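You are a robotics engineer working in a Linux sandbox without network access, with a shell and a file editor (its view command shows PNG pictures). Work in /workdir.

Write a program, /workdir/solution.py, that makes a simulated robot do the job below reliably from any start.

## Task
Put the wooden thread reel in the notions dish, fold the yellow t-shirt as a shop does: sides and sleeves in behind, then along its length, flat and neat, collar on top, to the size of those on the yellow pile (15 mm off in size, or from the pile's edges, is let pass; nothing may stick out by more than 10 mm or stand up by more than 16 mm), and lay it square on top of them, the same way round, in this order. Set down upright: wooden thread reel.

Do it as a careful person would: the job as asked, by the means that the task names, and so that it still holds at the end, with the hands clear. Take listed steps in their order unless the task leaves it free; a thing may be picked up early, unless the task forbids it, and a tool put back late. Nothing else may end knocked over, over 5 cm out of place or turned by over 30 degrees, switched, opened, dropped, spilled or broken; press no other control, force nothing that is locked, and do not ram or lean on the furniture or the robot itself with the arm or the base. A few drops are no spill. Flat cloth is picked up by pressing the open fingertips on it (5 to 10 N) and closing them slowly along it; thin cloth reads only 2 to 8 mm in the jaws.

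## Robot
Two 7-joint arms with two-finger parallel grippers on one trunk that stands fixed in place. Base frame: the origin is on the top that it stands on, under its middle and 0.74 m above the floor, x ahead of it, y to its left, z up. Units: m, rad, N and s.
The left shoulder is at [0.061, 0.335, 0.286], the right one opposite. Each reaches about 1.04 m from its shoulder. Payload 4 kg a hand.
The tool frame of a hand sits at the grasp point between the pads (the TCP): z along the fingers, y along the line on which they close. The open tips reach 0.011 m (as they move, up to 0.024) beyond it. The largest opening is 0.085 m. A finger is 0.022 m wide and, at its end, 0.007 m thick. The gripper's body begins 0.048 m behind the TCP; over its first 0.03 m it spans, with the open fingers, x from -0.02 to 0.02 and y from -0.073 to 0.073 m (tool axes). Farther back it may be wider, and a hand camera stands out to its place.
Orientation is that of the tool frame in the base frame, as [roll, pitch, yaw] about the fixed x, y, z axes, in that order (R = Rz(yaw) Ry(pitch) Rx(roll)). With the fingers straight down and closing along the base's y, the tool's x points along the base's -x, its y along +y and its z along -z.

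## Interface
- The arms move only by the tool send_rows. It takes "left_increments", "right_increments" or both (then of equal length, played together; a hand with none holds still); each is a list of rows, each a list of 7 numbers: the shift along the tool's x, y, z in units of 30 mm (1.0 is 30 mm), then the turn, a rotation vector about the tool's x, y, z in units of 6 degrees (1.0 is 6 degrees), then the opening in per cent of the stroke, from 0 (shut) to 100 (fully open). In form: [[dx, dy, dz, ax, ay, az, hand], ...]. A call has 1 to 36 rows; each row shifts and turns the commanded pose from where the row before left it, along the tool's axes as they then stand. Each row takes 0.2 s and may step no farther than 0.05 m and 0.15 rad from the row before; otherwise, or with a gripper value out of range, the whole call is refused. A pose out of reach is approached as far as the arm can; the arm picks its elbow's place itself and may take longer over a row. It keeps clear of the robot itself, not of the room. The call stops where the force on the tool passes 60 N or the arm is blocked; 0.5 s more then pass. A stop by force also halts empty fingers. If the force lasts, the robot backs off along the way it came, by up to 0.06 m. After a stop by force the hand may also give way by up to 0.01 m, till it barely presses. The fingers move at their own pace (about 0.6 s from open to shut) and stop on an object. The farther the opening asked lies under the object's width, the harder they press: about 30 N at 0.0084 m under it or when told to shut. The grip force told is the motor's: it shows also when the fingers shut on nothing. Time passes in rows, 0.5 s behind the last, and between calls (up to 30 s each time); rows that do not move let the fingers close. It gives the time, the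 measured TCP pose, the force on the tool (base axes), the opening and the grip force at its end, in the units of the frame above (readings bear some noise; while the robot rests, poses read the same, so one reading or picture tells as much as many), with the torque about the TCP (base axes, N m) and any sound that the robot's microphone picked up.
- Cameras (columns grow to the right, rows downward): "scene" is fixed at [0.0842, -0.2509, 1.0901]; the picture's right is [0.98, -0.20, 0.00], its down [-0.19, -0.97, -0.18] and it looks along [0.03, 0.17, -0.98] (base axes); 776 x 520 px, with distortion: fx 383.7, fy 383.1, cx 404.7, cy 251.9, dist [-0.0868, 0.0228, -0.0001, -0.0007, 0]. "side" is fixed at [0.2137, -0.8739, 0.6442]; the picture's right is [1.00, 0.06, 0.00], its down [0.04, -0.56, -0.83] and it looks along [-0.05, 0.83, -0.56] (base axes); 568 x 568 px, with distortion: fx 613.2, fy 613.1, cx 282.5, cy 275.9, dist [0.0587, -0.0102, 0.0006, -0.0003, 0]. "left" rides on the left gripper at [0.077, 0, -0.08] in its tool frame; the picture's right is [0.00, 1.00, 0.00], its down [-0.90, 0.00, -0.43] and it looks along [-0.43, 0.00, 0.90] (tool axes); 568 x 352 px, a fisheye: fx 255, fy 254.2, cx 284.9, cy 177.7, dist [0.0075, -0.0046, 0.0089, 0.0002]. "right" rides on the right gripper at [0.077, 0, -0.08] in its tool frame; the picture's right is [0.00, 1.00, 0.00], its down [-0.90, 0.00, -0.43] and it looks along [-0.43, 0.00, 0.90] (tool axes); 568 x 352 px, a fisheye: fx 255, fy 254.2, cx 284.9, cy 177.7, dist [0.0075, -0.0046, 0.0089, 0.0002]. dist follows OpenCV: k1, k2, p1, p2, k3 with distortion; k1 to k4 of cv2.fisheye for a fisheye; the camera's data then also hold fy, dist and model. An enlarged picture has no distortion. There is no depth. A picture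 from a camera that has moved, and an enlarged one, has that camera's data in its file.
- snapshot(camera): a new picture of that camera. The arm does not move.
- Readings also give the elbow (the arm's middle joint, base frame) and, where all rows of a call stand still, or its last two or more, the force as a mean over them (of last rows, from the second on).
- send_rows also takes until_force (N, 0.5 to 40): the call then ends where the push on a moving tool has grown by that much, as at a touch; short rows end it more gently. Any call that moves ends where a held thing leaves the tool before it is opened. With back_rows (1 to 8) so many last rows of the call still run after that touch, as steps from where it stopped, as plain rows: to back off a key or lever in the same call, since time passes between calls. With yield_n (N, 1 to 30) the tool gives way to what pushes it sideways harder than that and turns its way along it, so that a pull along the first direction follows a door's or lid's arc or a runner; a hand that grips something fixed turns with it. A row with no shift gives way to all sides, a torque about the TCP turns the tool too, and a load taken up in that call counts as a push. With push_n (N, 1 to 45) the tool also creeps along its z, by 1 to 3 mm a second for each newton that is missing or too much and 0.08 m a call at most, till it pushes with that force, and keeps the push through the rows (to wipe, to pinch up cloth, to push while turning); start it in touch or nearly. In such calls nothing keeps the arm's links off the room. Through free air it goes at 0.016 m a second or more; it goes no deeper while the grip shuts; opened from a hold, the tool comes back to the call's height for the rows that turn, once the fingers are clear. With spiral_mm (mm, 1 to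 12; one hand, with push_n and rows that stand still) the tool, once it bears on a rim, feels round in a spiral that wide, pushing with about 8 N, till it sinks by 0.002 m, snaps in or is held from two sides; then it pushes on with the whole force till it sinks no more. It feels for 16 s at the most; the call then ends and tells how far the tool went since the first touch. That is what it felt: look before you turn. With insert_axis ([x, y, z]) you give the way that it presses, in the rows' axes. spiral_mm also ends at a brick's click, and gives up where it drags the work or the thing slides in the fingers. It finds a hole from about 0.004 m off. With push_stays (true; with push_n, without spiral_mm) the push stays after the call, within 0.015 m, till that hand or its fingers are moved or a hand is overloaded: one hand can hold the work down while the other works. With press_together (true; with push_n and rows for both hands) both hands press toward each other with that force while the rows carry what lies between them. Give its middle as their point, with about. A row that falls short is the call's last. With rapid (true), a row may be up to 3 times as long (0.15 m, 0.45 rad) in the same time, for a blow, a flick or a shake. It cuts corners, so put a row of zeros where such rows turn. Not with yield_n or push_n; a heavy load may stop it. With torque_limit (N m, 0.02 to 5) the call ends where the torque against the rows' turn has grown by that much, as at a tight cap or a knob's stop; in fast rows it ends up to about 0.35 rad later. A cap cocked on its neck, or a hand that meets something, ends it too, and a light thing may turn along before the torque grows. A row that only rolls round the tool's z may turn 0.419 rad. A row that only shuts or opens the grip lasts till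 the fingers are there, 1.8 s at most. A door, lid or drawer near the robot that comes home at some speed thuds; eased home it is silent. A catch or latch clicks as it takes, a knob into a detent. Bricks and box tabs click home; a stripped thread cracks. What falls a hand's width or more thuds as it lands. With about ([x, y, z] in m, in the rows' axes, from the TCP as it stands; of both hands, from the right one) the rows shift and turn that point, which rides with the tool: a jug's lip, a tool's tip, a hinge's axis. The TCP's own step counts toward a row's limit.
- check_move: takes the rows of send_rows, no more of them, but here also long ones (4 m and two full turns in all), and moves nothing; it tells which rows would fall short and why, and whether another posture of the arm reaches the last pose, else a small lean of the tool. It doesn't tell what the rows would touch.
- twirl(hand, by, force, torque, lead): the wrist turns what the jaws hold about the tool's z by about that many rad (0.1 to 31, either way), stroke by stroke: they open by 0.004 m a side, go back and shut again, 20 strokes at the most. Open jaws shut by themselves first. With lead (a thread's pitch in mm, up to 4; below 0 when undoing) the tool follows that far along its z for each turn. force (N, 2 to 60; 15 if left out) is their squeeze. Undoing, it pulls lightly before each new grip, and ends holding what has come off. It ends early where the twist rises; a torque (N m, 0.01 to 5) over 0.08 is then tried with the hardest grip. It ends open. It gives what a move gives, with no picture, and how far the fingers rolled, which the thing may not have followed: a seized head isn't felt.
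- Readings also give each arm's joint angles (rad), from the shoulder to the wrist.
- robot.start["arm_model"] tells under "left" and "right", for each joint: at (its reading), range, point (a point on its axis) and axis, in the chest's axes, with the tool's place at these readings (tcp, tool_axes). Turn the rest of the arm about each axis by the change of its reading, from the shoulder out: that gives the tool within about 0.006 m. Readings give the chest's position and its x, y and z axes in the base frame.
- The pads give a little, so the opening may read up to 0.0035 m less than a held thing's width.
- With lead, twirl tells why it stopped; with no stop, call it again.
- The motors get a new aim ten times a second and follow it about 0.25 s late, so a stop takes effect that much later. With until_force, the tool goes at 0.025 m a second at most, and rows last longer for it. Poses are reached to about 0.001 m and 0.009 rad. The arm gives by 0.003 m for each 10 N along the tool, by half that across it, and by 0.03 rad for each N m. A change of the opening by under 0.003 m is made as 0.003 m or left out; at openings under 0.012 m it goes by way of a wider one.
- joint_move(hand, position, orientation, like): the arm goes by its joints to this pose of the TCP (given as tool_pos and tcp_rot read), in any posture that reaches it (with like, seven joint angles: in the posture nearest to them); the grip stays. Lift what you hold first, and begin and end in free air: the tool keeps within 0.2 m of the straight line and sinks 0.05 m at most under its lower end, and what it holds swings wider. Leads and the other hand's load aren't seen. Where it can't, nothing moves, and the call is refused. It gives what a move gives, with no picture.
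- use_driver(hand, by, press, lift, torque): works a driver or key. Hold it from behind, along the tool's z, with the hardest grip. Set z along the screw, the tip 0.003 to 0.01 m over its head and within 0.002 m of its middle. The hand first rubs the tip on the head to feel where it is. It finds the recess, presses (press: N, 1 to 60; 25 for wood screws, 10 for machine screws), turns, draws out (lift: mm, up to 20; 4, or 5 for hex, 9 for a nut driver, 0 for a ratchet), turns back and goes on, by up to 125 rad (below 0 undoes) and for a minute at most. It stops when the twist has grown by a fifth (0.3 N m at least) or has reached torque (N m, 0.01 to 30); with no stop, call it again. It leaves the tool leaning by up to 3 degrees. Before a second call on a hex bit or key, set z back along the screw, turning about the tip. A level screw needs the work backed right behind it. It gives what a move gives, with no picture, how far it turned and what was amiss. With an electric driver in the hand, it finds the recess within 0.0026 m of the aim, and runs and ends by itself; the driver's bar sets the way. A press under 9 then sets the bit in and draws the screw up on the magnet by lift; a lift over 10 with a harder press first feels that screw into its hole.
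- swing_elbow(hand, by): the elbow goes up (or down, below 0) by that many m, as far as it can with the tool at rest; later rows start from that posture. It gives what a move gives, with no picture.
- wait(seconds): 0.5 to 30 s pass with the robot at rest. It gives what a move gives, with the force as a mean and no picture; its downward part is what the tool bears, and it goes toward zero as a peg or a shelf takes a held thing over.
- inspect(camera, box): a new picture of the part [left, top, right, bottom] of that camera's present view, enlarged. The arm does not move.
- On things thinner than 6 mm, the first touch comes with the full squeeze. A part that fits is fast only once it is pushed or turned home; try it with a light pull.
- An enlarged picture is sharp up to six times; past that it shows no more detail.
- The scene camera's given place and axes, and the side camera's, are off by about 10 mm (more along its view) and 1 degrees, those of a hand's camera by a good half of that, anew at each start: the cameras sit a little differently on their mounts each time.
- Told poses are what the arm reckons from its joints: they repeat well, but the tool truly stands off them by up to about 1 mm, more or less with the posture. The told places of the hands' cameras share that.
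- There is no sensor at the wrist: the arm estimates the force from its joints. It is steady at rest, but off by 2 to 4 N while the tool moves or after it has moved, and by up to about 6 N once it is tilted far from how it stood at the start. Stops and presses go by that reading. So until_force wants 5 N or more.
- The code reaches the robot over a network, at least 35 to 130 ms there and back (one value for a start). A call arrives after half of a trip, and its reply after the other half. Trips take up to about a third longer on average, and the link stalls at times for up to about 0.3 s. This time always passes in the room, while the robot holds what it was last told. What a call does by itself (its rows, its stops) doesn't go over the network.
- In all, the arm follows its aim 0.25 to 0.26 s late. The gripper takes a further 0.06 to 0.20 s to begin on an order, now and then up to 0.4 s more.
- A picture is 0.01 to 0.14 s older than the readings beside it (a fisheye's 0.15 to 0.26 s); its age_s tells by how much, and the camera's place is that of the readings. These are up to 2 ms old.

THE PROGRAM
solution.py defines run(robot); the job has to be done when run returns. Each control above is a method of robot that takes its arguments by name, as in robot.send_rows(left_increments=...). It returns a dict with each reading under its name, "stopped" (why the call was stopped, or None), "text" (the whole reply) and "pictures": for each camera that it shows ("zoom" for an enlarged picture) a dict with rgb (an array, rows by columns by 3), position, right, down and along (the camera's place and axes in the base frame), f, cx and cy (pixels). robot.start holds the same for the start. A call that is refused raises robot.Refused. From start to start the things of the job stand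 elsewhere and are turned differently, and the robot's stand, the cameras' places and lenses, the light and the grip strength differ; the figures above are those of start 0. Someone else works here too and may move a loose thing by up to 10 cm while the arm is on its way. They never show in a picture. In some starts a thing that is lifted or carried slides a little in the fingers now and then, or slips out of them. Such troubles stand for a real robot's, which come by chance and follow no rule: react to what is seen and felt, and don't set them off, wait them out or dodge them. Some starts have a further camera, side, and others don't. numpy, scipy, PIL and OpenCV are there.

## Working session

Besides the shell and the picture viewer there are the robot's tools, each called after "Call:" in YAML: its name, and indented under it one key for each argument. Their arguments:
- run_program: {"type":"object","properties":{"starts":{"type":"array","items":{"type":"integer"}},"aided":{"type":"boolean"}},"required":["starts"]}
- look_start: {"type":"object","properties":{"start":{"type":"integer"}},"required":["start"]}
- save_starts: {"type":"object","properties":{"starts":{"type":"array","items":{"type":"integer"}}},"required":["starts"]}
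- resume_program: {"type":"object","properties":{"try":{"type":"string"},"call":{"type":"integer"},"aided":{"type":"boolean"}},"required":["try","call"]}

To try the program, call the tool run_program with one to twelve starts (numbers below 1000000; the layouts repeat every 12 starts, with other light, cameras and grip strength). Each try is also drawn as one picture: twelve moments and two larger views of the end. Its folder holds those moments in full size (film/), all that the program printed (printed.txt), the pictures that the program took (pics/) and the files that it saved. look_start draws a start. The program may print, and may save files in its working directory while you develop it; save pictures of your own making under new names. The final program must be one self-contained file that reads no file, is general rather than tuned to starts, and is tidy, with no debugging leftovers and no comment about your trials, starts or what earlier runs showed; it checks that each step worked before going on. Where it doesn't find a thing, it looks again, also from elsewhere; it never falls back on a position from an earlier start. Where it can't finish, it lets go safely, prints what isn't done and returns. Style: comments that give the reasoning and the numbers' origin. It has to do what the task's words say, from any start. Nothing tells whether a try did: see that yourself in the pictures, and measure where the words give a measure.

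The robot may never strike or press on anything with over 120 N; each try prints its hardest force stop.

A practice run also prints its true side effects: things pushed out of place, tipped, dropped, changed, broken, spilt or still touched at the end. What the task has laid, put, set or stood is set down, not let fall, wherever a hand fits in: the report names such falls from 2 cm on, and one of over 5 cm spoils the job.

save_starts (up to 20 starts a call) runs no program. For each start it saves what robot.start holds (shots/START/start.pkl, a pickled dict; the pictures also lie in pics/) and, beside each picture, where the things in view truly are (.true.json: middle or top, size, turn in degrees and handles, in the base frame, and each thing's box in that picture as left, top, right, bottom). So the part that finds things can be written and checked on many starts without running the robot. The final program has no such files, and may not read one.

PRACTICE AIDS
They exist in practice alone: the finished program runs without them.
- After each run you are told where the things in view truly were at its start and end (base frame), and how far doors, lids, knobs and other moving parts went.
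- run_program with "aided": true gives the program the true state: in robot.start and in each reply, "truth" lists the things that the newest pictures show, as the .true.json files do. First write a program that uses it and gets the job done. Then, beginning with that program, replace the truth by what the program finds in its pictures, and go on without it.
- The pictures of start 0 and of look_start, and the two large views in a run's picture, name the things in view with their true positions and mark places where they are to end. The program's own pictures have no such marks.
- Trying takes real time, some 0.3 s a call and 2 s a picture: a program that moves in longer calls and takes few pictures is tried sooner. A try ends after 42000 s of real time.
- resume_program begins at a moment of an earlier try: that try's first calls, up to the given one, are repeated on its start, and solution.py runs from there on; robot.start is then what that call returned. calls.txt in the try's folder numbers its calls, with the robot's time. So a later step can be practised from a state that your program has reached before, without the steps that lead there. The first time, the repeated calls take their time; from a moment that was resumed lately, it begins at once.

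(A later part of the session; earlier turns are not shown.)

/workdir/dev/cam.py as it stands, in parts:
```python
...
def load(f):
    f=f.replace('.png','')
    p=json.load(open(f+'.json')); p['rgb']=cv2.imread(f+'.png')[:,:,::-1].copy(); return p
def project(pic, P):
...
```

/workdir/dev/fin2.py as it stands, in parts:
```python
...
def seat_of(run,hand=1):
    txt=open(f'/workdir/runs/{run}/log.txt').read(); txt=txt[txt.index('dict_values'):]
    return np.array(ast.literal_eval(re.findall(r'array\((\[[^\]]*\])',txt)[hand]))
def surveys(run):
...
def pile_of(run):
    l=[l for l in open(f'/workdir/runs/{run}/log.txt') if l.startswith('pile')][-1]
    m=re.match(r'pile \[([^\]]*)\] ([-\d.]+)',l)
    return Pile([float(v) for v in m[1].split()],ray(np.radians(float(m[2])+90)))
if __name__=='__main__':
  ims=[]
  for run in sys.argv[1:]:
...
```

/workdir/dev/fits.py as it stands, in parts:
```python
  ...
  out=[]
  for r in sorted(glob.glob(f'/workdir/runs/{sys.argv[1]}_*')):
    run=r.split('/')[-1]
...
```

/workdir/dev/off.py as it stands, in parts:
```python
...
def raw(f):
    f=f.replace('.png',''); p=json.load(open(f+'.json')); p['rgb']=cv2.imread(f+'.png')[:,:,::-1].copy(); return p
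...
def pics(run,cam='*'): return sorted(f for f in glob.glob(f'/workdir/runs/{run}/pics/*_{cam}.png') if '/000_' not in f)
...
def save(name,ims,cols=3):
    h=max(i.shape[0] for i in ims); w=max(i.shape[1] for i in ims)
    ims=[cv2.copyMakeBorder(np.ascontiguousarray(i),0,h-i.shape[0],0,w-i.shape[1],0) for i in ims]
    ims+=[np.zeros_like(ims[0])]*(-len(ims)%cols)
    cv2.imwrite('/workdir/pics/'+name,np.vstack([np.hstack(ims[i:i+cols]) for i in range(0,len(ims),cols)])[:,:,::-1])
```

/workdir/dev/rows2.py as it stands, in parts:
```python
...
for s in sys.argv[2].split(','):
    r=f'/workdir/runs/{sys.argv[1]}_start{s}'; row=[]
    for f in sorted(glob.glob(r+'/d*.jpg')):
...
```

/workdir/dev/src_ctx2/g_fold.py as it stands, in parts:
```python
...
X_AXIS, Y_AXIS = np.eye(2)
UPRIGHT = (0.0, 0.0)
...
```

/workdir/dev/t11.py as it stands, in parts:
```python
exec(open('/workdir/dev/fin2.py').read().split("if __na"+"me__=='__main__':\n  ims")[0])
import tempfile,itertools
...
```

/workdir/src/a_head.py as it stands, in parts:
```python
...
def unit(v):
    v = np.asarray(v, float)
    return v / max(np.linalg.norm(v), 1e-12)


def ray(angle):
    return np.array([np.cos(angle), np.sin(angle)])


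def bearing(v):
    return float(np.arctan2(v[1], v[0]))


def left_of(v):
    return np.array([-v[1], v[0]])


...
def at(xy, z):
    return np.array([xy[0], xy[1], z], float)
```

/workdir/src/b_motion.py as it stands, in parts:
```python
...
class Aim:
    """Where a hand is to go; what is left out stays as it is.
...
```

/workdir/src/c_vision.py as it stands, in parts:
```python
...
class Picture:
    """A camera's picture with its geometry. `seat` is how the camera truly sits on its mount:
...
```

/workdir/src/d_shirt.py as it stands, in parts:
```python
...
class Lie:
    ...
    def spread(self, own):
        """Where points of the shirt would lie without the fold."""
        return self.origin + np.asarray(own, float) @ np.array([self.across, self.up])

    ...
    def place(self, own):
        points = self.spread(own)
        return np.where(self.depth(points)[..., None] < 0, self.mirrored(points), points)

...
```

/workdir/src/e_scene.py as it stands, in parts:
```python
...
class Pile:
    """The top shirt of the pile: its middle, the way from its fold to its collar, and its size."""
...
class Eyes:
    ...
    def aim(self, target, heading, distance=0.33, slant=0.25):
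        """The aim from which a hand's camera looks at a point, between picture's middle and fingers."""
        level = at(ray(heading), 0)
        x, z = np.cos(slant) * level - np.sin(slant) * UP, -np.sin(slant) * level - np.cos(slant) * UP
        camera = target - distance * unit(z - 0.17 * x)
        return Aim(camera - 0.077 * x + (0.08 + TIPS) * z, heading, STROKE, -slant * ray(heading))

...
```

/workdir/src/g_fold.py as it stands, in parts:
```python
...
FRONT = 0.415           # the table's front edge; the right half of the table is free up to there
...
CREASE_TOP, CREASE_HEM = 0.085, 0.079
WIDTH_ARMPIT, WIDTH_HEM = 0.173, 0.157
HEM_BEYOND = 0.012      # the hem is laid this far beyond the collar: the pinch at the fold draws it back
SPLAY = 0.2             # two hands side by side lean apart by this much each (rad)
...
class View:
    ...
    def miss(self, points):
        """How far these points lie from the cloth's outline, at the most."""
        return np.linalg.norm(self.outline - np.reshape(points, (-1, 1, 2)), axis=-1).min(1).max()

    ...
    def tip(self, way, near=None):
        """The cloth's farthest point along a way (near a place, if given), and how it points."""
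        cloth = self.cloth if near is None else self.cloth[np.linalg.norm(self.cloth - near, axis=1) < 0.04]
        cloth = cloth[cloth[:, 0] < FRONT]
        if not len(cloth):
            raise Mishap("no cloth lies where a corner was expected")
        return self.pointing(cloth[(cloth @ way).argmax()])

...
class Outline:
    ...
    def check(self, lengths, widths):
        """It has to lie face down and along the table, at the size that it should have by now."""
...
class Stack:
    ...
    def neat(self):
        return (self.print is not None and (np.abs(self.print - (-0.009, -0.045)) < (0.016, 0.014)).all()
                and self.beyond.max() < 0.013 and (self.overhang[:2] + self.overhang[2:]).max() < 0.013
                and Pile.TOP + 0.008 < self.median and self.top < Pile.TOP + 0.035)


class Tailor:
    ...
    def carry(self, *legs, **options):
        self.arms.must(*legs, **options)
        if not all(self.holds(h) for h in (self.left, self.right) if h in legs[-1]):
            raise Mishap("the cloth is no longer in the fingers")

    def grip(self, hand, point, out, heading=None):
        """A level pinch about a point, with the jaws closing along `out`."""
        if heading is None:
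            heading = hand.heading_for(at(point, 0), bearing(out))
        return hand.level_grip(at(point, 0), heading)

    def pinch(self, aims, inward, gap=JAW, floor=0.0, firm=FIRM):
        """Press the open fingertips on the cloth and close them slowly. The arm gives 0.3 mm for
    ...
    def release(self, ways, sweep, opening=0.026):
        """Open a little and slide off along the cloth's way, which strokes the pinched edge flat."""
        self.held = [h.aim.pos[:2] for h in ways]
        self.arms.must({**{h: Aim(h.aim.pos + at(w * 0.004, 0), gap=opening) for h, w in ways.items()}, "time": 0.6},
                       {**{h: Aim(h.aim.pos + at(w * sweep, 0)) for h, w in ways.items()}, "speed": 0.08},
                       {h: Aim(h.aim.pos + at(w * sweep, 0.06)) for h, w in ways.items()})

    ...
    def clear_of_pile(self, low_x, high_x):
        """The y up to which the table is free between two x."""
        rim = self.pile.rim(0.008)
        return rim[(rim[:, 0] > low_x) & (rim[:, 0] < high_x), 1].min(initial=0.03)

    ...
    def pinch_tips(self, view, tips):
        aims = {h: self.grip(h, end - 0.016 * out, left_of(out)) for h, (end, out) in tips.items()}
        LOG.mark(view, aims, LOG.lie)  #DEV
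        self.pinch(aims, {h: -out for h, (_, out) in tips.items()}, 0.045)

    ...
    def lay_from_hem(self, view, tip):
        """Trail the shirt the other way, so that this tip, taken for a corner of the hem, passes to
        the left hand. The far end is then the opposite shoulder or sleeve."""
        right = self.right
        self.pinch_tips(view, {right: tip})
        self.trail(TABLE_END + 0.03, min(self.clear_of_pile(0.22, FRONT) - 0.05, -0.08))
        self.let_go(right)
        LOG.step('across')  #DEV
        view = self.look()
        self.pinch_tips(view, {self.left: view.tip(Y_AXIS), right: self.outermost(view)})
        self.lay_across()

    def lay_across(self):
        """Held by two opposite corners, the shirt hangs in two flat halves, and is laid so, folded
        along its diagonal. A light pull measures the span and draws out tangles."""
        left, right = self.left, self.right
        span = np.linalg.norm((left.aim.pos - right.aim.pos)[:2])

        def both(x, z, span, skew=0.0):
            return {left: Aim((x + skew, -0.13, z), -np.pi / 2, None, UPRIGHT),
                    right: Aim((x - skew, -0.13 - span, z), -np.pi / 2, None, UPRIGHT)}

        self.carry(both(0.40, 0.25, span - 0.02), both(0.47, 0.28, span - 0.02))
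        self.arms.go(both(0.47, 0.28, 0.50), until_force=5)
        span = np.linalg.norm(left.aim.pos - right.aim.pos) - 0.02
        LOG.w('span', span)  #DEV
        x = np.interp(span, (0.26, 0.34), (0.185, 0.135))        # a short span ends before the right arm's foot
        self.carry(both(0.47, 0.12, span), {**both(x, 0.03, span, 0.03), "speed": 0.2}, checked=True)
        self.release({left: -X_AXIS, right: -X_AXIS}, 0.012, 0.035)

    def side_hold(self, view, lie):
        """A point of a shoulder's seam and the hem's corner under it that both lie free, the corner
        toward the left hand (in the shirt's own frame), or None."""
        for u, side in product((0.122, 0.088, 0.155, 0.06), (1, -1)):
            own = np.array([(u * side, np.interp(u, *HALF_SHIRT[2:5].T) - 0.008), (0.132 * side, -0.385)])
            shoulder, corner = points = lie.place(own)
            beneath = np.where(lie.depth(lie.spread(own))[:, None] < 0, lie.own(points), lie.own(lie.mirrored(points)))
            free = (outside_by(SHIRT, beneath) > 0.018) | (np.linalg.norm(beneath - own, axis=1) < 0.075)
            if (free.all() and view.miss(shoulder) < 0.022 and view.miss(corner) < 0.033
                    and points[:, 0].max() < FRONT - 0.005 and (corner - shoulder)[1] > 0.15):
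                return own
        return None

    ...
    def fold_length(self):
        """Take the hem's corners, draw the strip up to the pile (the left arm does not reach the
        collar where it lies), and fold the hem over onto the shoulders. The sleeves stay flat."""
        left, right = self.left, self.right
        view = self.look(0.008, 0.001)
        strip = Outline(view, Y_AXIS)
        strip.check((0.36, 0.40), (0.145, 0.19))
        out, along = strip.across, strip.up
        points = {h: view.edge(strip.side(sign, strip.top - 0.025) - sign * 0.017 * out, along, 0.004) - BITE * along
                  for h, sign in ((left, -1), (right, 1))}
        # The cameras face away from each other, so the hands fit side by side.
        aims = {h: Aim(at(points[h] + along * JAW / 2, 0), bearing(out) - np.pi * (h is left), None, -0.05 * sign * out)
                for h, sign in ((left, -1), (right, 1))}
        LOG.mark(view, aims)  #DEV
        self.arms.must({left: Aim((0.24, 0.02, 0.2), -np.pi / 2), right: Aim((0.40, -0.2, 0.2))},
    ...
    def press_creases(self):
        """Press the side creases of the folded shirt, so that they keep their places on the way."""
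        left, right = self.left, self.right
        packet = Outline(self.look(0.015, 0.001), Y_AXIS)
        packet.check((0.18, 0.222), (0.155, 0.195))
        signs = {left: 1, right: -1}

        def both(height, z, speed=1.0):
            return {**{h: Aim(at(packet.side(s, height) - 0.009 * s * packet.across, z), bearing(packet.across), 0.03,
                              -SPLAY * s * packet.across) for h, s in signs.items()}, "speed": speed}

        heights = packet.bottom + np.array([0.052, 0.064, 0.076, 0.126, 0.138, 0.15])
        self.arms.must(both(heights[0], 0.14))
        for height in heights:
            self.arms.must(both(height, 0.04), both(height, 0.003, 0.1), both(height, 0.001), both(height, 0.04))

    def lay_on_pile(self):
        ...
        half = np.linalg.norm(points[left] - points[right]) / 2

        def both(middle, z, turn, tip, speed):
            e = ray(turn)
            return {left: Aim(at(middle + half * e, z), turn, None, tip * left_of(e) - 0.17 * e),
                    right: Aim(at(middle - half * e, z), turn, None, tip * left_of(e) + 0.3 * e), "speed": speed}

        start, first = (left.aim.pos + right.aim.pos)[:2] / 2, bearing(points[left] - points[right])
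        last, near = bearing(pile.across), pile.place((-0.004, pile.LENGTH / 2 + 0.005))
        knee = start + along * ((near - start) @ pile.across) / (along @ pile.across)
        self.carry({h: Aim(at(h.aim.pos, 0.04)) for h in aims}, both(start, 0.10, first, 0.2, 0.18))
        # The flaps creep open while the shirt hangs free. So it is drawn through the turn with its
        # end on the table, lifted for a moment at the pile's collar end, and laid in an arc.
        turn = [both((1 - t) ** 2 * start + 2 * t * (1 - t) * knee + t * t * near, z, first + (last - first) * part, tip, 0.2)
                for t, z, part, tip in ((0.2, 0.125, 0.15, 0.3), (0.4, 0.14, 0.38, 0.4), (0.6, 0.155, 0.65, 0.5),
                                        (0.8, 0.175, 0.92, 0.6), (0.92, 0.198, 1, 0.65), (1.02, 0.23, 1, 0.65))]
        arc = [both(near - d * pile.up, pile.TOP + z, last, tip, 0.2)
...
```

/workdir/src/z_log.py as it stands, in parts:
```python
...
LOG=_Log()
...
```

```bash
cd /workdir; cat > dev/lastp.py <<'E'
# lastp.py TRY starts : each attempt's last survey, first and second picture, in the pile's frame
exec(open('/workdir/dev/fin2.py').read().split("if __na"+"me__=='__main__':\n  ims")[0])
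def attempts(run):
    """for each lay: picture count at its last survey, pile, seat"""
    txt=open(f'/workdir/runs/{run}/log.txt').read(); n=0; out=[]; pile=seat=None; pos=0
    for l in txt.split('\n'):
        if l.startswith('    T ['): n+=1
        elif l.startswith('pile ['):
            m=re.match(r'pile \[([^\]]*)\] ([-\d.]+)',l); pile=Pile([float(v) for v in m[1].split()],ray(np.radians(float(m[2])+90)))
            seat=np.array(ast.literal_eval(re.findall(r'array\((\[[^\]]*\])',txt[pos:pos+600])[1]))
        elif l.startswith('N laid'): out.append([n,pile,seat])
        elif l.startswith('N pats') and out: out[-1][0]=n
        pos+=len(l)+1
    return out
def inpile(f,pile,seat,z=0.055,res=0.00085,h=0.13):
    g=np.arange(-h,h,res); U,V=np.meshgrid(g,-g)
    p=Picture(raw(f),seat); P=pile.place(np.dstack([U,V]))
    m=p.project(np.dstack([P,np.full_like(U,z)])).astype(np.float32)
    im=cv2.remap(p.rgb,m[...,0],m[...,1],cv2.INTER_CUBIC); c=lambda u,v:(int((u+h)/res),int((h-v)/res))
    cv2.rectangle(im,c(-0.09,0.0995),c(0.09,-0.0995),(0,0,255),1); return im
if __name__=='__main__':
  ims=[]
  for s in sys.argv[2:]:
    run=f'{sys.argv[1]}_start{s}'; F=[f for f in pics(run) if 'zoom' not in f]
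    for last,pile,seat in attempts(run):
        for i in (last-3,last-2):
            im=inpile(F[i],pile,seat); cv2.putText(im,s,(2,14),0,0.5,(0,0,0),1); ims.append(im)
  save('a.png',ims,6)
E
python3 dev/lastp.py 042 37 38 39 40 41 42 43 45 46 47; cat dev/off.py
```

```text
"""Offline access to the library parts."""
import glob,json,sys,os
exec(''.join(open(f).read() for f in sorted(glob.glob('/workdir/src/[a-y]_*.py'))+['/workdir/src/z_log.py']))
def raw(f):
    f=f.replace('.png',''); p=json.load(open(f+'.json')); p['rgb']=cv2.imread(f+'.png')[:,:,::-1].copy(); return p
def pic(f): return Picture(raw(f))
def pics(run,cam='*'): return sorted(f for f in glob.glob(f'/workdir/runs/{run}/pics/*_{cam}.png') if '/000_' not in f)
def grid(plan,im,step=0.05):
    im=np.ascontiguousarray(im[::-1,::-1]); H,W=im.shape[:2]
    for x in np.arange(np.ceil(plan.x.min()/step),plan.x.max()/step)*step:
        for y in np.arange(np.ceil(plan.y.min()/step),plan.y.max()/step)*step:
            c,r=plan.pixel([x,y]); cv2.drawMarker(im,(int(round(W-1-c)),int(round(H-1-r))),(0,0,255),0,5,1)
            if abs(y-np.ceil(plan.y.min()/step)*step)<1e-6: cv2.putText(im,f'{x:.2f}',(W-32,int(H-1-r)),0,0.35,(0,0,255),1)
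            if abs(x-np.ceil(plan.x.min()/step)*step)<1e-6: cv2.putText(im,f'{y:.2f}',(int(W-1-c)-15,H-3),0,0.35,(0,0,255),1)
    return im
def save(name,ims,cols=3):
    h=max(i.shape[0] for i in ims); w=max(i.shape[1] for i in ims)
    ims=[cv2.copyMakeBorder(np.ascontiguousarray(i),0,h-i.shape[0],0,w-i.shape[1],0) for i in ims]
    ims+=[np.zeros_like(ims[0])]*(-len(ims)%cols)
    cv2.imwrite('/workdir/pics/'+name,np.vstack([np.hstack(ims[i:i+cols]) for i in range(0,len(ims),cols)])[:,:,::-1])
```

View /workdir/pics/a.png

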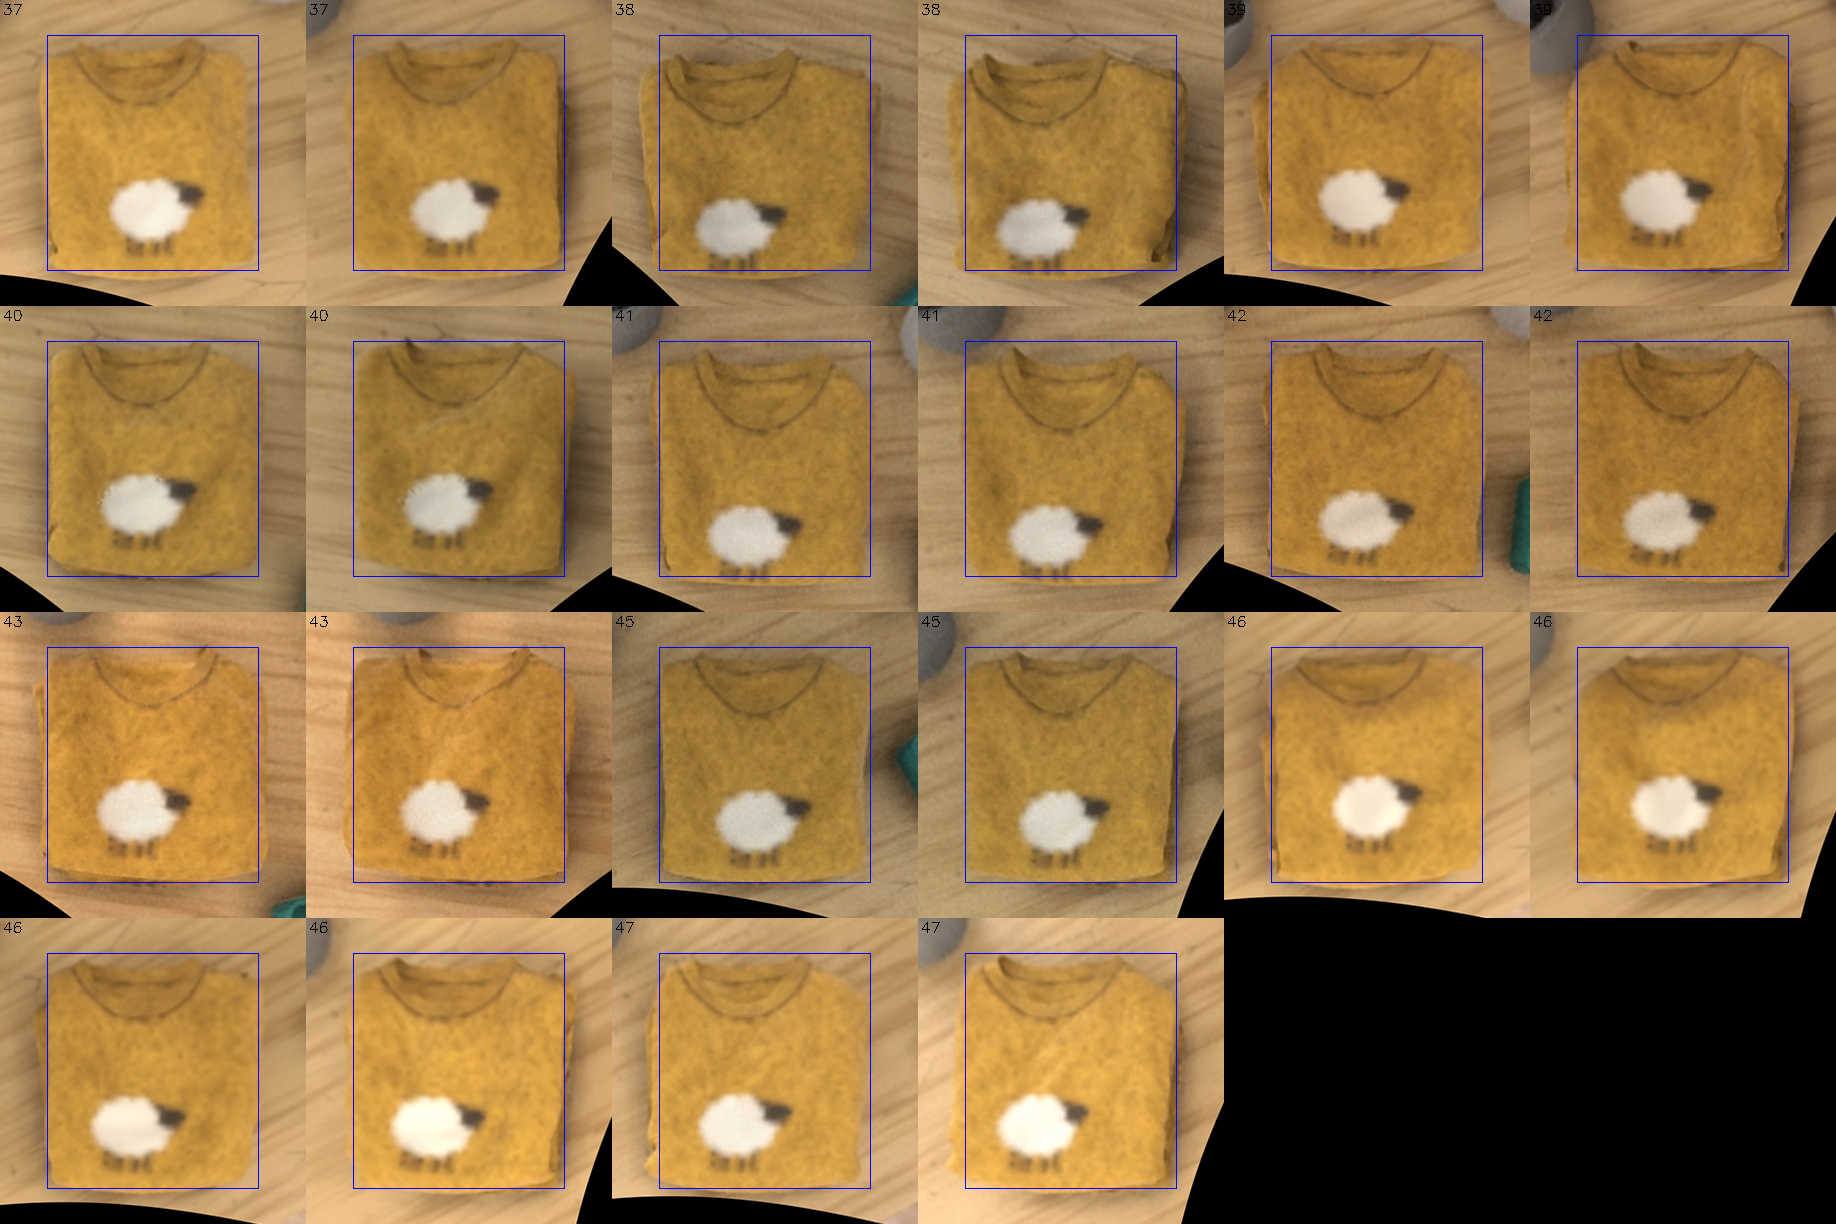

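```bash
cd /workdir; python3 - <<'E'
def sub(f,a,b,n=1):
    s=open(f).read(); assert s.count(a)>=1,(f,a); open(f,'w').write(s.replace(a,b) if n==0 else s.replace(a,b,n))
sub('src/g_fold.py','WIDTH_ARMPIT, WIDTH_HEM = 0.173, 0.157','WIDTH_ARMPIT, WIDTH_HEM = 0.169, 0.153')
sub('src/g_fold.py','HEM_BEYOND = 0.012','HEM_BEYOND = 0.009')
sub('src/g_fold.py','pile.place((-0.004, pile.LENGTH','pile.place((-0.001, pile.LENGTH')
sub('src/g_fold.py','(0.18, 0.222), (0.155, 0.195)','(0.178, 0.222), (0.155, 0.198)',0)
sub('src/g_fold.py','strip.check((0.36, 0.40), (0.145, 0.19))','strip.check((0.36, 0.40), (0.142, 0.19))')
sub('src/g_fold.py','(np.abs(self.print - (-0.009, -0.045)) < (0.016, 0.014)).all()','(np.abs(self.print - (-0.013, -0.046)) < (0.022, 0.015)).all()')
E
cat dev/rows2.py; ls runs/042_start36/d*.jpg | wc -l; python3 -c "
import cv2;print(cv2.imread('/workdir/runs/042_start36/d05_v.jpg').shape)"
```

```text
# rows2.py TRY starts [width] [only looks]: debug views of some starts
import sys,glob,cv2,numpy as np
w=int(sys.argv[3]) if len(sys.argv)>3 else 200
rows=[]
for s in sys.argv[2].split(','):
    r=f'/workdir/runs/{sys.argv[1]}_start{s}'; row=[]
    for f in sorted(glob.glob(r+'/d*.jpg')):
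        im=cv2.imread(f); H,W=im.shape[:2]; im=cv2.resize(im[int(H*.08):int(H*.82),int(W*.25):int(W*.97)],(w,int(w*.66)),interpolation=cv2.INTER_AREA)
        cv2.putText(im,s+':'+f.split('/')[-1][1:3],(2,11),0,0.4,(0,0,0),1); row.append(im)
    n=1700//w
    rows+=[row[i:i+n] for i in range(0,len(row),n)]
n=max(map(len,rows)); cv2.imwrite('/workdir/pics/a.png',np.vstack([np.hstack(r+[np.zeros_like(r[0])]*(n-len(r))) for r in rows]))
37
(310, 480, 3)
```

```bash
cd /workdir; cat > dev/ops.py <<'E'
# ops.py TRY op [w] [max]: for every step of that kind, the look before it and the look after it
import sys,glob,cv2,re,numpy as np
def sequence(r):
    """list of (step name, [debug picture files of the step], index)"""
    F=sorted(glob.glob(r+'/d*_v.jpg'),key=lambda f:int(f.split('/')[-1][1:-6])); out=[]; n=0
    L=open(r+'/log.txt').read().split('\n'); started=False
    for i,l in enumerate(L):
        if l.startswith('lie'): n+=1; out.append(['?',n-1,l,'']); 
        elif l.startswith('STEP') and out:
            w=l[5:].split()[0]
            if w=='across': n+=1
            elif w=='MISHAP': out[-1][3]+='M'
            elif out[-1][0]=='?': out[-1][0]=w
        elif l.startswith(('size','collar')): n+=1
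        elif l.startswith('span') and out: out[-1][3]+=l[6:9]
    return F,out
def crop(f,w,text):
    im=cv2.imread(f); H,W=im.shape[:2]; im=cv2.resize(im[int(H*.04):int(H*.80),int(W*.27):int(W*.97)],(w,int(w*.70)),interpolation=cv2.INTER_AREA)
    cv2.putText(im,text,(2,11),0,0.4,(0,0,0),1); return im
if __name__=='__main__':
    w=int(sys.argv[3]) if len(sys.argv)>3 else 230; depth=int(sys.argv[4]) if len(sys.argv)>4 else 2; lo,hi=map(int,sys.argv[5].split(':')) if len(sys.argv)>5 else (0,99)
    cells=[]
    for r in sorted(glob.glob(f'/workdir/runs/{sys.argv[1]}_*')):
        F,S=sequence(r)
        for i,s in enumerate(S):
            if s[0]==sys.argv[2] and i+depth-1<len(S):
                cells.append(np.hstack([crop(F[S[i+k][1]],w,f"{r.split('start')[1]}:{S[i+k][1]+1} {S[i+k][0][:4]} {S[i+k][3]}") for k in range(depth)]+[np.zeros((int(w*.7),4,3),np.uint8)]))
    cells=cells[lo:hi]; n=max(1,1900//(w*depth)); cells+=[np.zeros_like(cells[0])]*(-len(cells)%n); print(len(cells))
    cv2.imwrite('/workdir/pics/a.png',np.vstack([np.hstack(cells[i:i+n]) for i in range(0,len(cells),n)]))
E
python3 dev/ops.py 042 diagonal 230 2 0:28
```

```text
28
```

View /workdir/pics/a.png

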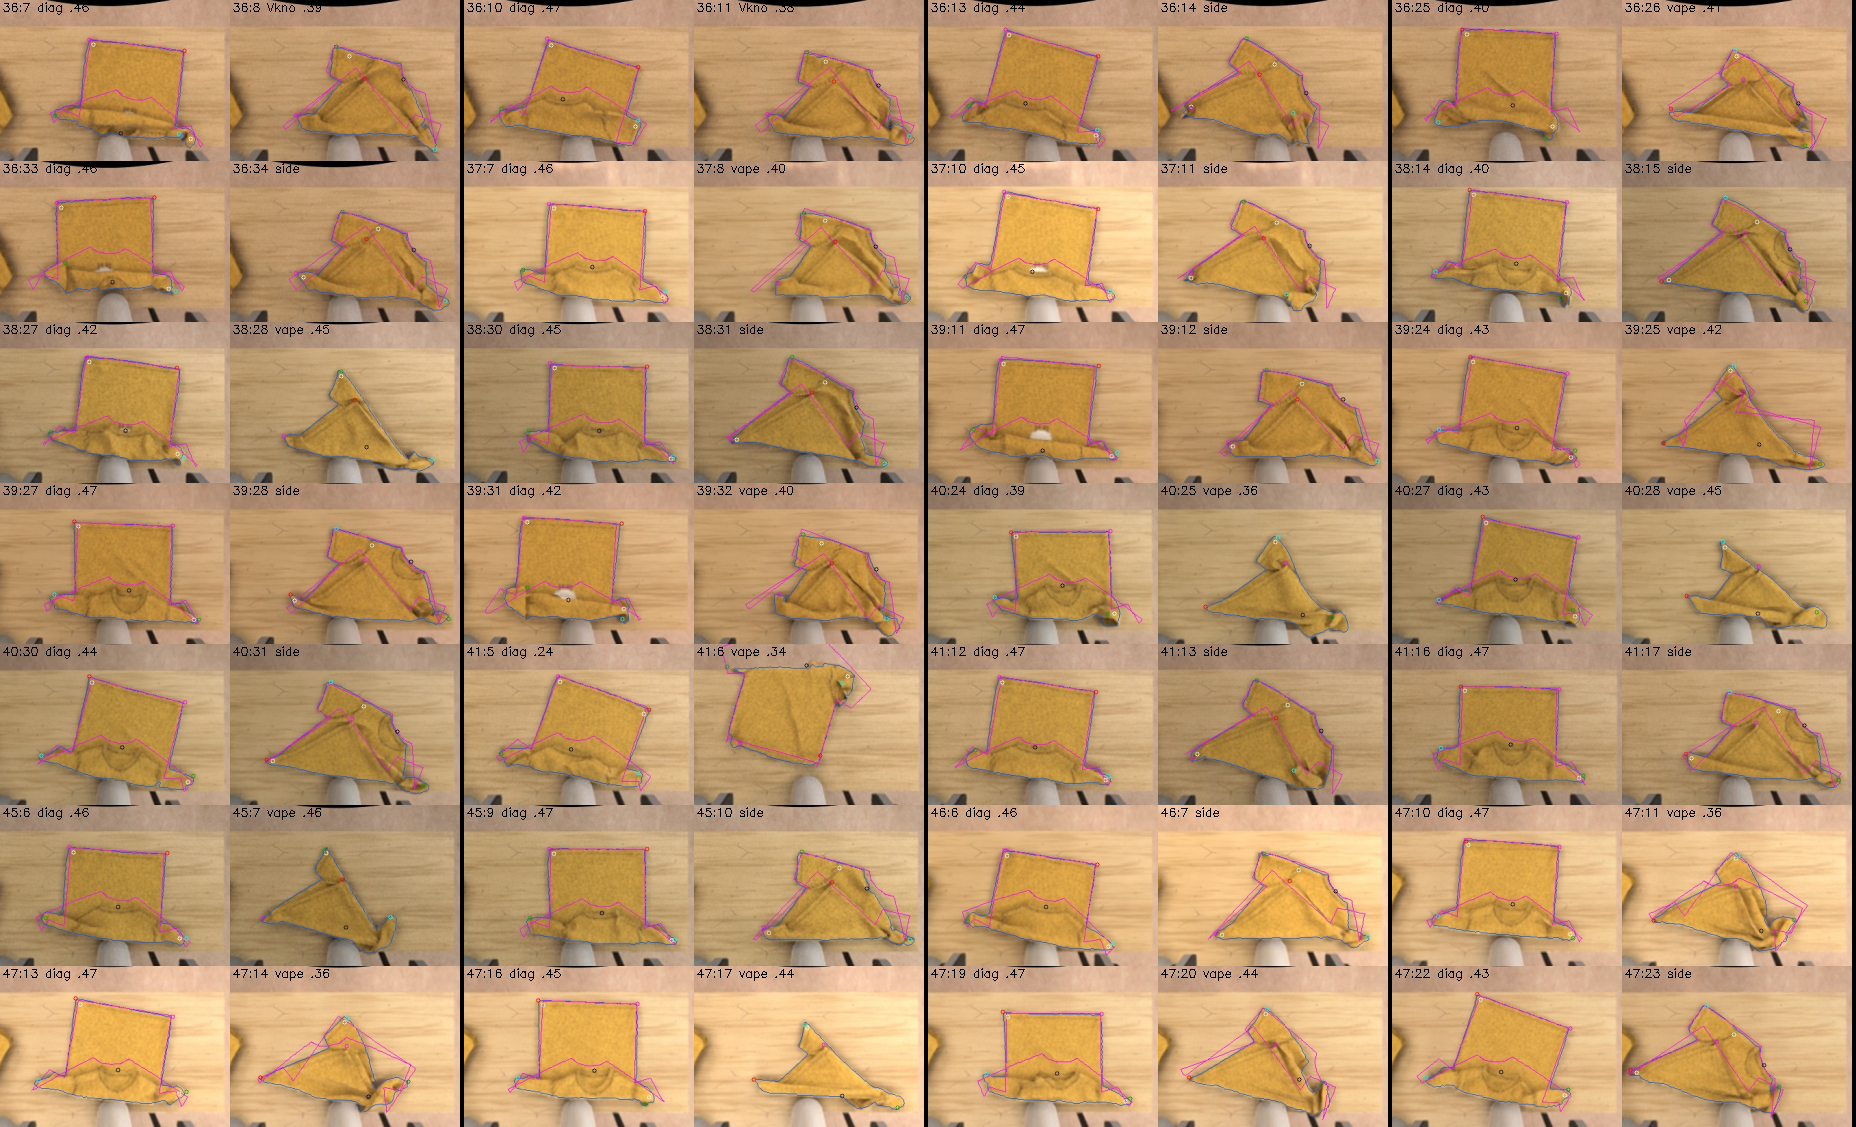

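```bash
cd /workdir; python3 dev/ops.py 042 side 230 2 0:32
```

```text
32
```

View /workdir/pics/a.png

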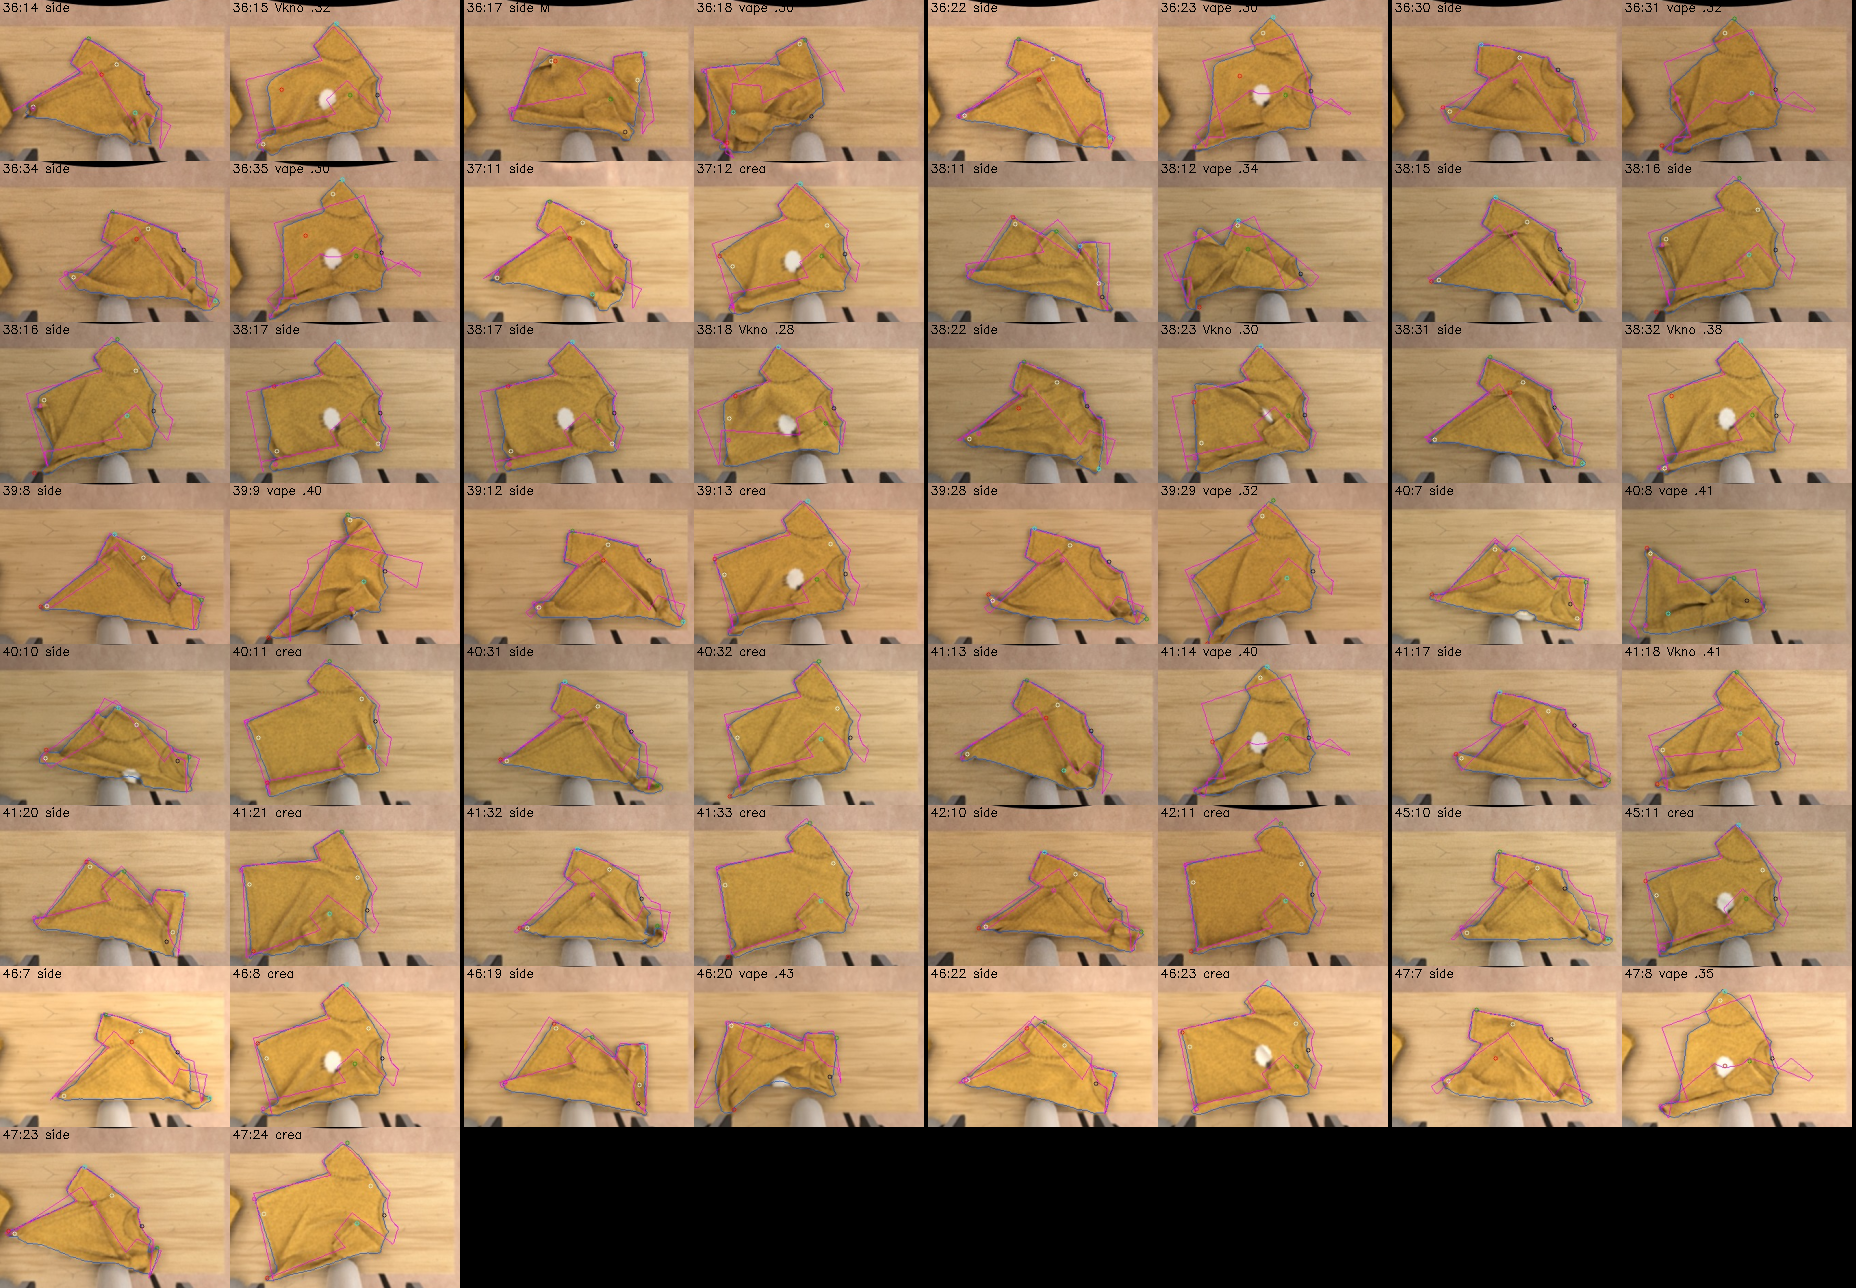

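```bash
cd /workdir
python3 - <<'E'
def sub(f,a,b,n=1):
    s=open(f).read(); assert s.count(a)>=1,(f,a); open(f,'w').write(s.replace(a,b) if n==0 else s.replace(a,b,n))
sub('src/g_fold.py','''    def side_hold(self, view, lie):''','''    def lay_by_hem(self, view, lie):
        """Laid by both sleeves, the shirt lies flat with its hem outward. Hung by that hem it falls
        quite open; it is then turned, and laid along the table from the collar on."""
        left, right = self.left, self.right
        side = np.sign(lie.across[1])
        tips = {h: view.tip(unit(s * lie.across - lie.up), lie.spread((0.137 * s, -0.39))) for h, s in ((left, side), (right, -side))}
        # These headings leave the wrists room for the turn.
        headings = {left: bearing(tips[left][1]), right: min(bearing(-tips[right][1]), 1.85)}
        aims = {h: self.grip(h, end - 0.016 * out, None, headings[h]) for h, (end, out) in tips.items()}
        LOG.mark(view, aims, lie)  #DEV
        self.pinch(aims, {h: -out for h, (_, out) in tips.items()}, 0.042)
        line = (left.aim.pos - right.aim.pos)[:2]
        span, headings = np.linalg.norm(line) - 0.015, {h: h.aim.heading - bearing(line) for h in aims}

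        def both(near, z, turn, lean):      # the lean keeps the right hand off its own arm's foot
            return {left: Aim(at(near + span * ray(turn), z), headings[left] + turn, None, UPRIGHT),
                    right: Aim(at(near, z), headings[right] + turn, None, (-lean, 0))}

        end = np.array([0.14, min(self.clear_of_pile(0.05, FRONT) - 0.065, -0.12)])
        self.carry({h: Aim(at(h.aim.pos, 0.06)) for h in aims}, both(right.aim.pos[:2], 0.25, bearing(line), 0),
                   both((0.28, -0.52), 0.44, 0.8, 0.15), both((0.165, -0.53), 0.43, 0.05, 0.3), checked=True)
        LOG.side(self)  #DEV
        self.carry({**both((0.18, -0.335), 0.235, 0.05, 0.35), "speed": 0.2}, {**both(end, 0.012, 0.1, 0.15), "speed": 0.2}, checked=True)
        self.release({left: ray(1.0), right: ray(2.3)}, 0.016, 0.03)

    def side_hold(self, view, lie):''')
sub('src/g_fold.py','''        left, right = self.left, self.right
        if lie and lie.match > 0.87 and lie.up[0] < -0.85:       # it lies by both sleeves, so both places lie open
            LOG.step('diagonal')  #DEV
            corner = lie.place([(0.137 * np.sign(lie.across[1]), -0.39)])[0]
            self.pinch_tips(view, {left: view.tip(unit(left_of(-lie.up) - lie.up), corner), right: view.tip(-Y_AXIS)})
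            return self.lay_across()
''','''        right = self.right
        if lie and lie.up[0] < -0.85 and view.miss(lie.spread([(0.137, -0.39), (-0.137, -0.39)])) < 0.025:
            LOG.step('Hem')  #DEV
            return self.lay_by_hem(view, lie)
''')
E
python3 - <<'E'
import pickle
s=pickle.load(open('/workdir/shots/0/start.pkl','rb'))
print([j['range'] for j in s['arm_model']['right']['joints']] if 'joints' in s['arm_model']['right'] else s['arm_model']['right'])
E
for s in 41 45 46 36; do grep -B12 -m1 'STEP diagonal' runs/042_start$s/log.txt | grep -E '^\[' | tail -1; done
```

```text
{'at': [-2.24275, -0.72484, -1.30725, 1.75894, -0.69604, 1.59907, -2.14745], 'range': [[-3.05433, 3.05433], [-2.19911, 2.19911], [-3.05433, 3.05433], [0.03491, 2.53073], [-3.05433, 3.05433], [-2.04204, 2.04204], [-3.05433, 3.05433]], 'point': [[0.06, -0.33, -0.1283], [0.0558, -0.3267, 0.0], [0.1376, -0.2135, 0.1575], [0.2286, -0.1018, 0.311], [0.3466, -0.2737, 0.313], [0.4045, -0.3623, 0.3162], [0.4049, -0.3623, 0.1487]], 'axis': [[0.0, 0.0, 1.0], [0.7827, -0.6224, 0.0], [-0.4127, -0.5189, -0.7486], [0.6537, 0.4036, -0.6401], [-0.5459, 0.8373, -0.0296], [0.8377, 0.5462, 0.001], [-0.0015, 0.0005, 1.0]], 'slides': [False, False, False, False, False, False, False], 'tcp': [0.4051, -0.3624, 0.0067], 'tool_axes': [[-1.0, -0.0011, -0.0015], [-0.0011, 1.0, -0.0005], [0.0015, -0.0005, -1.0]]}
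[195.6 r1194] go 21 rows {} arrived=True 
[215.7 r1516] jump 
[201.0 r1250] jump 
[221.3 r1487] go 21 rows {} arrived=True 
```

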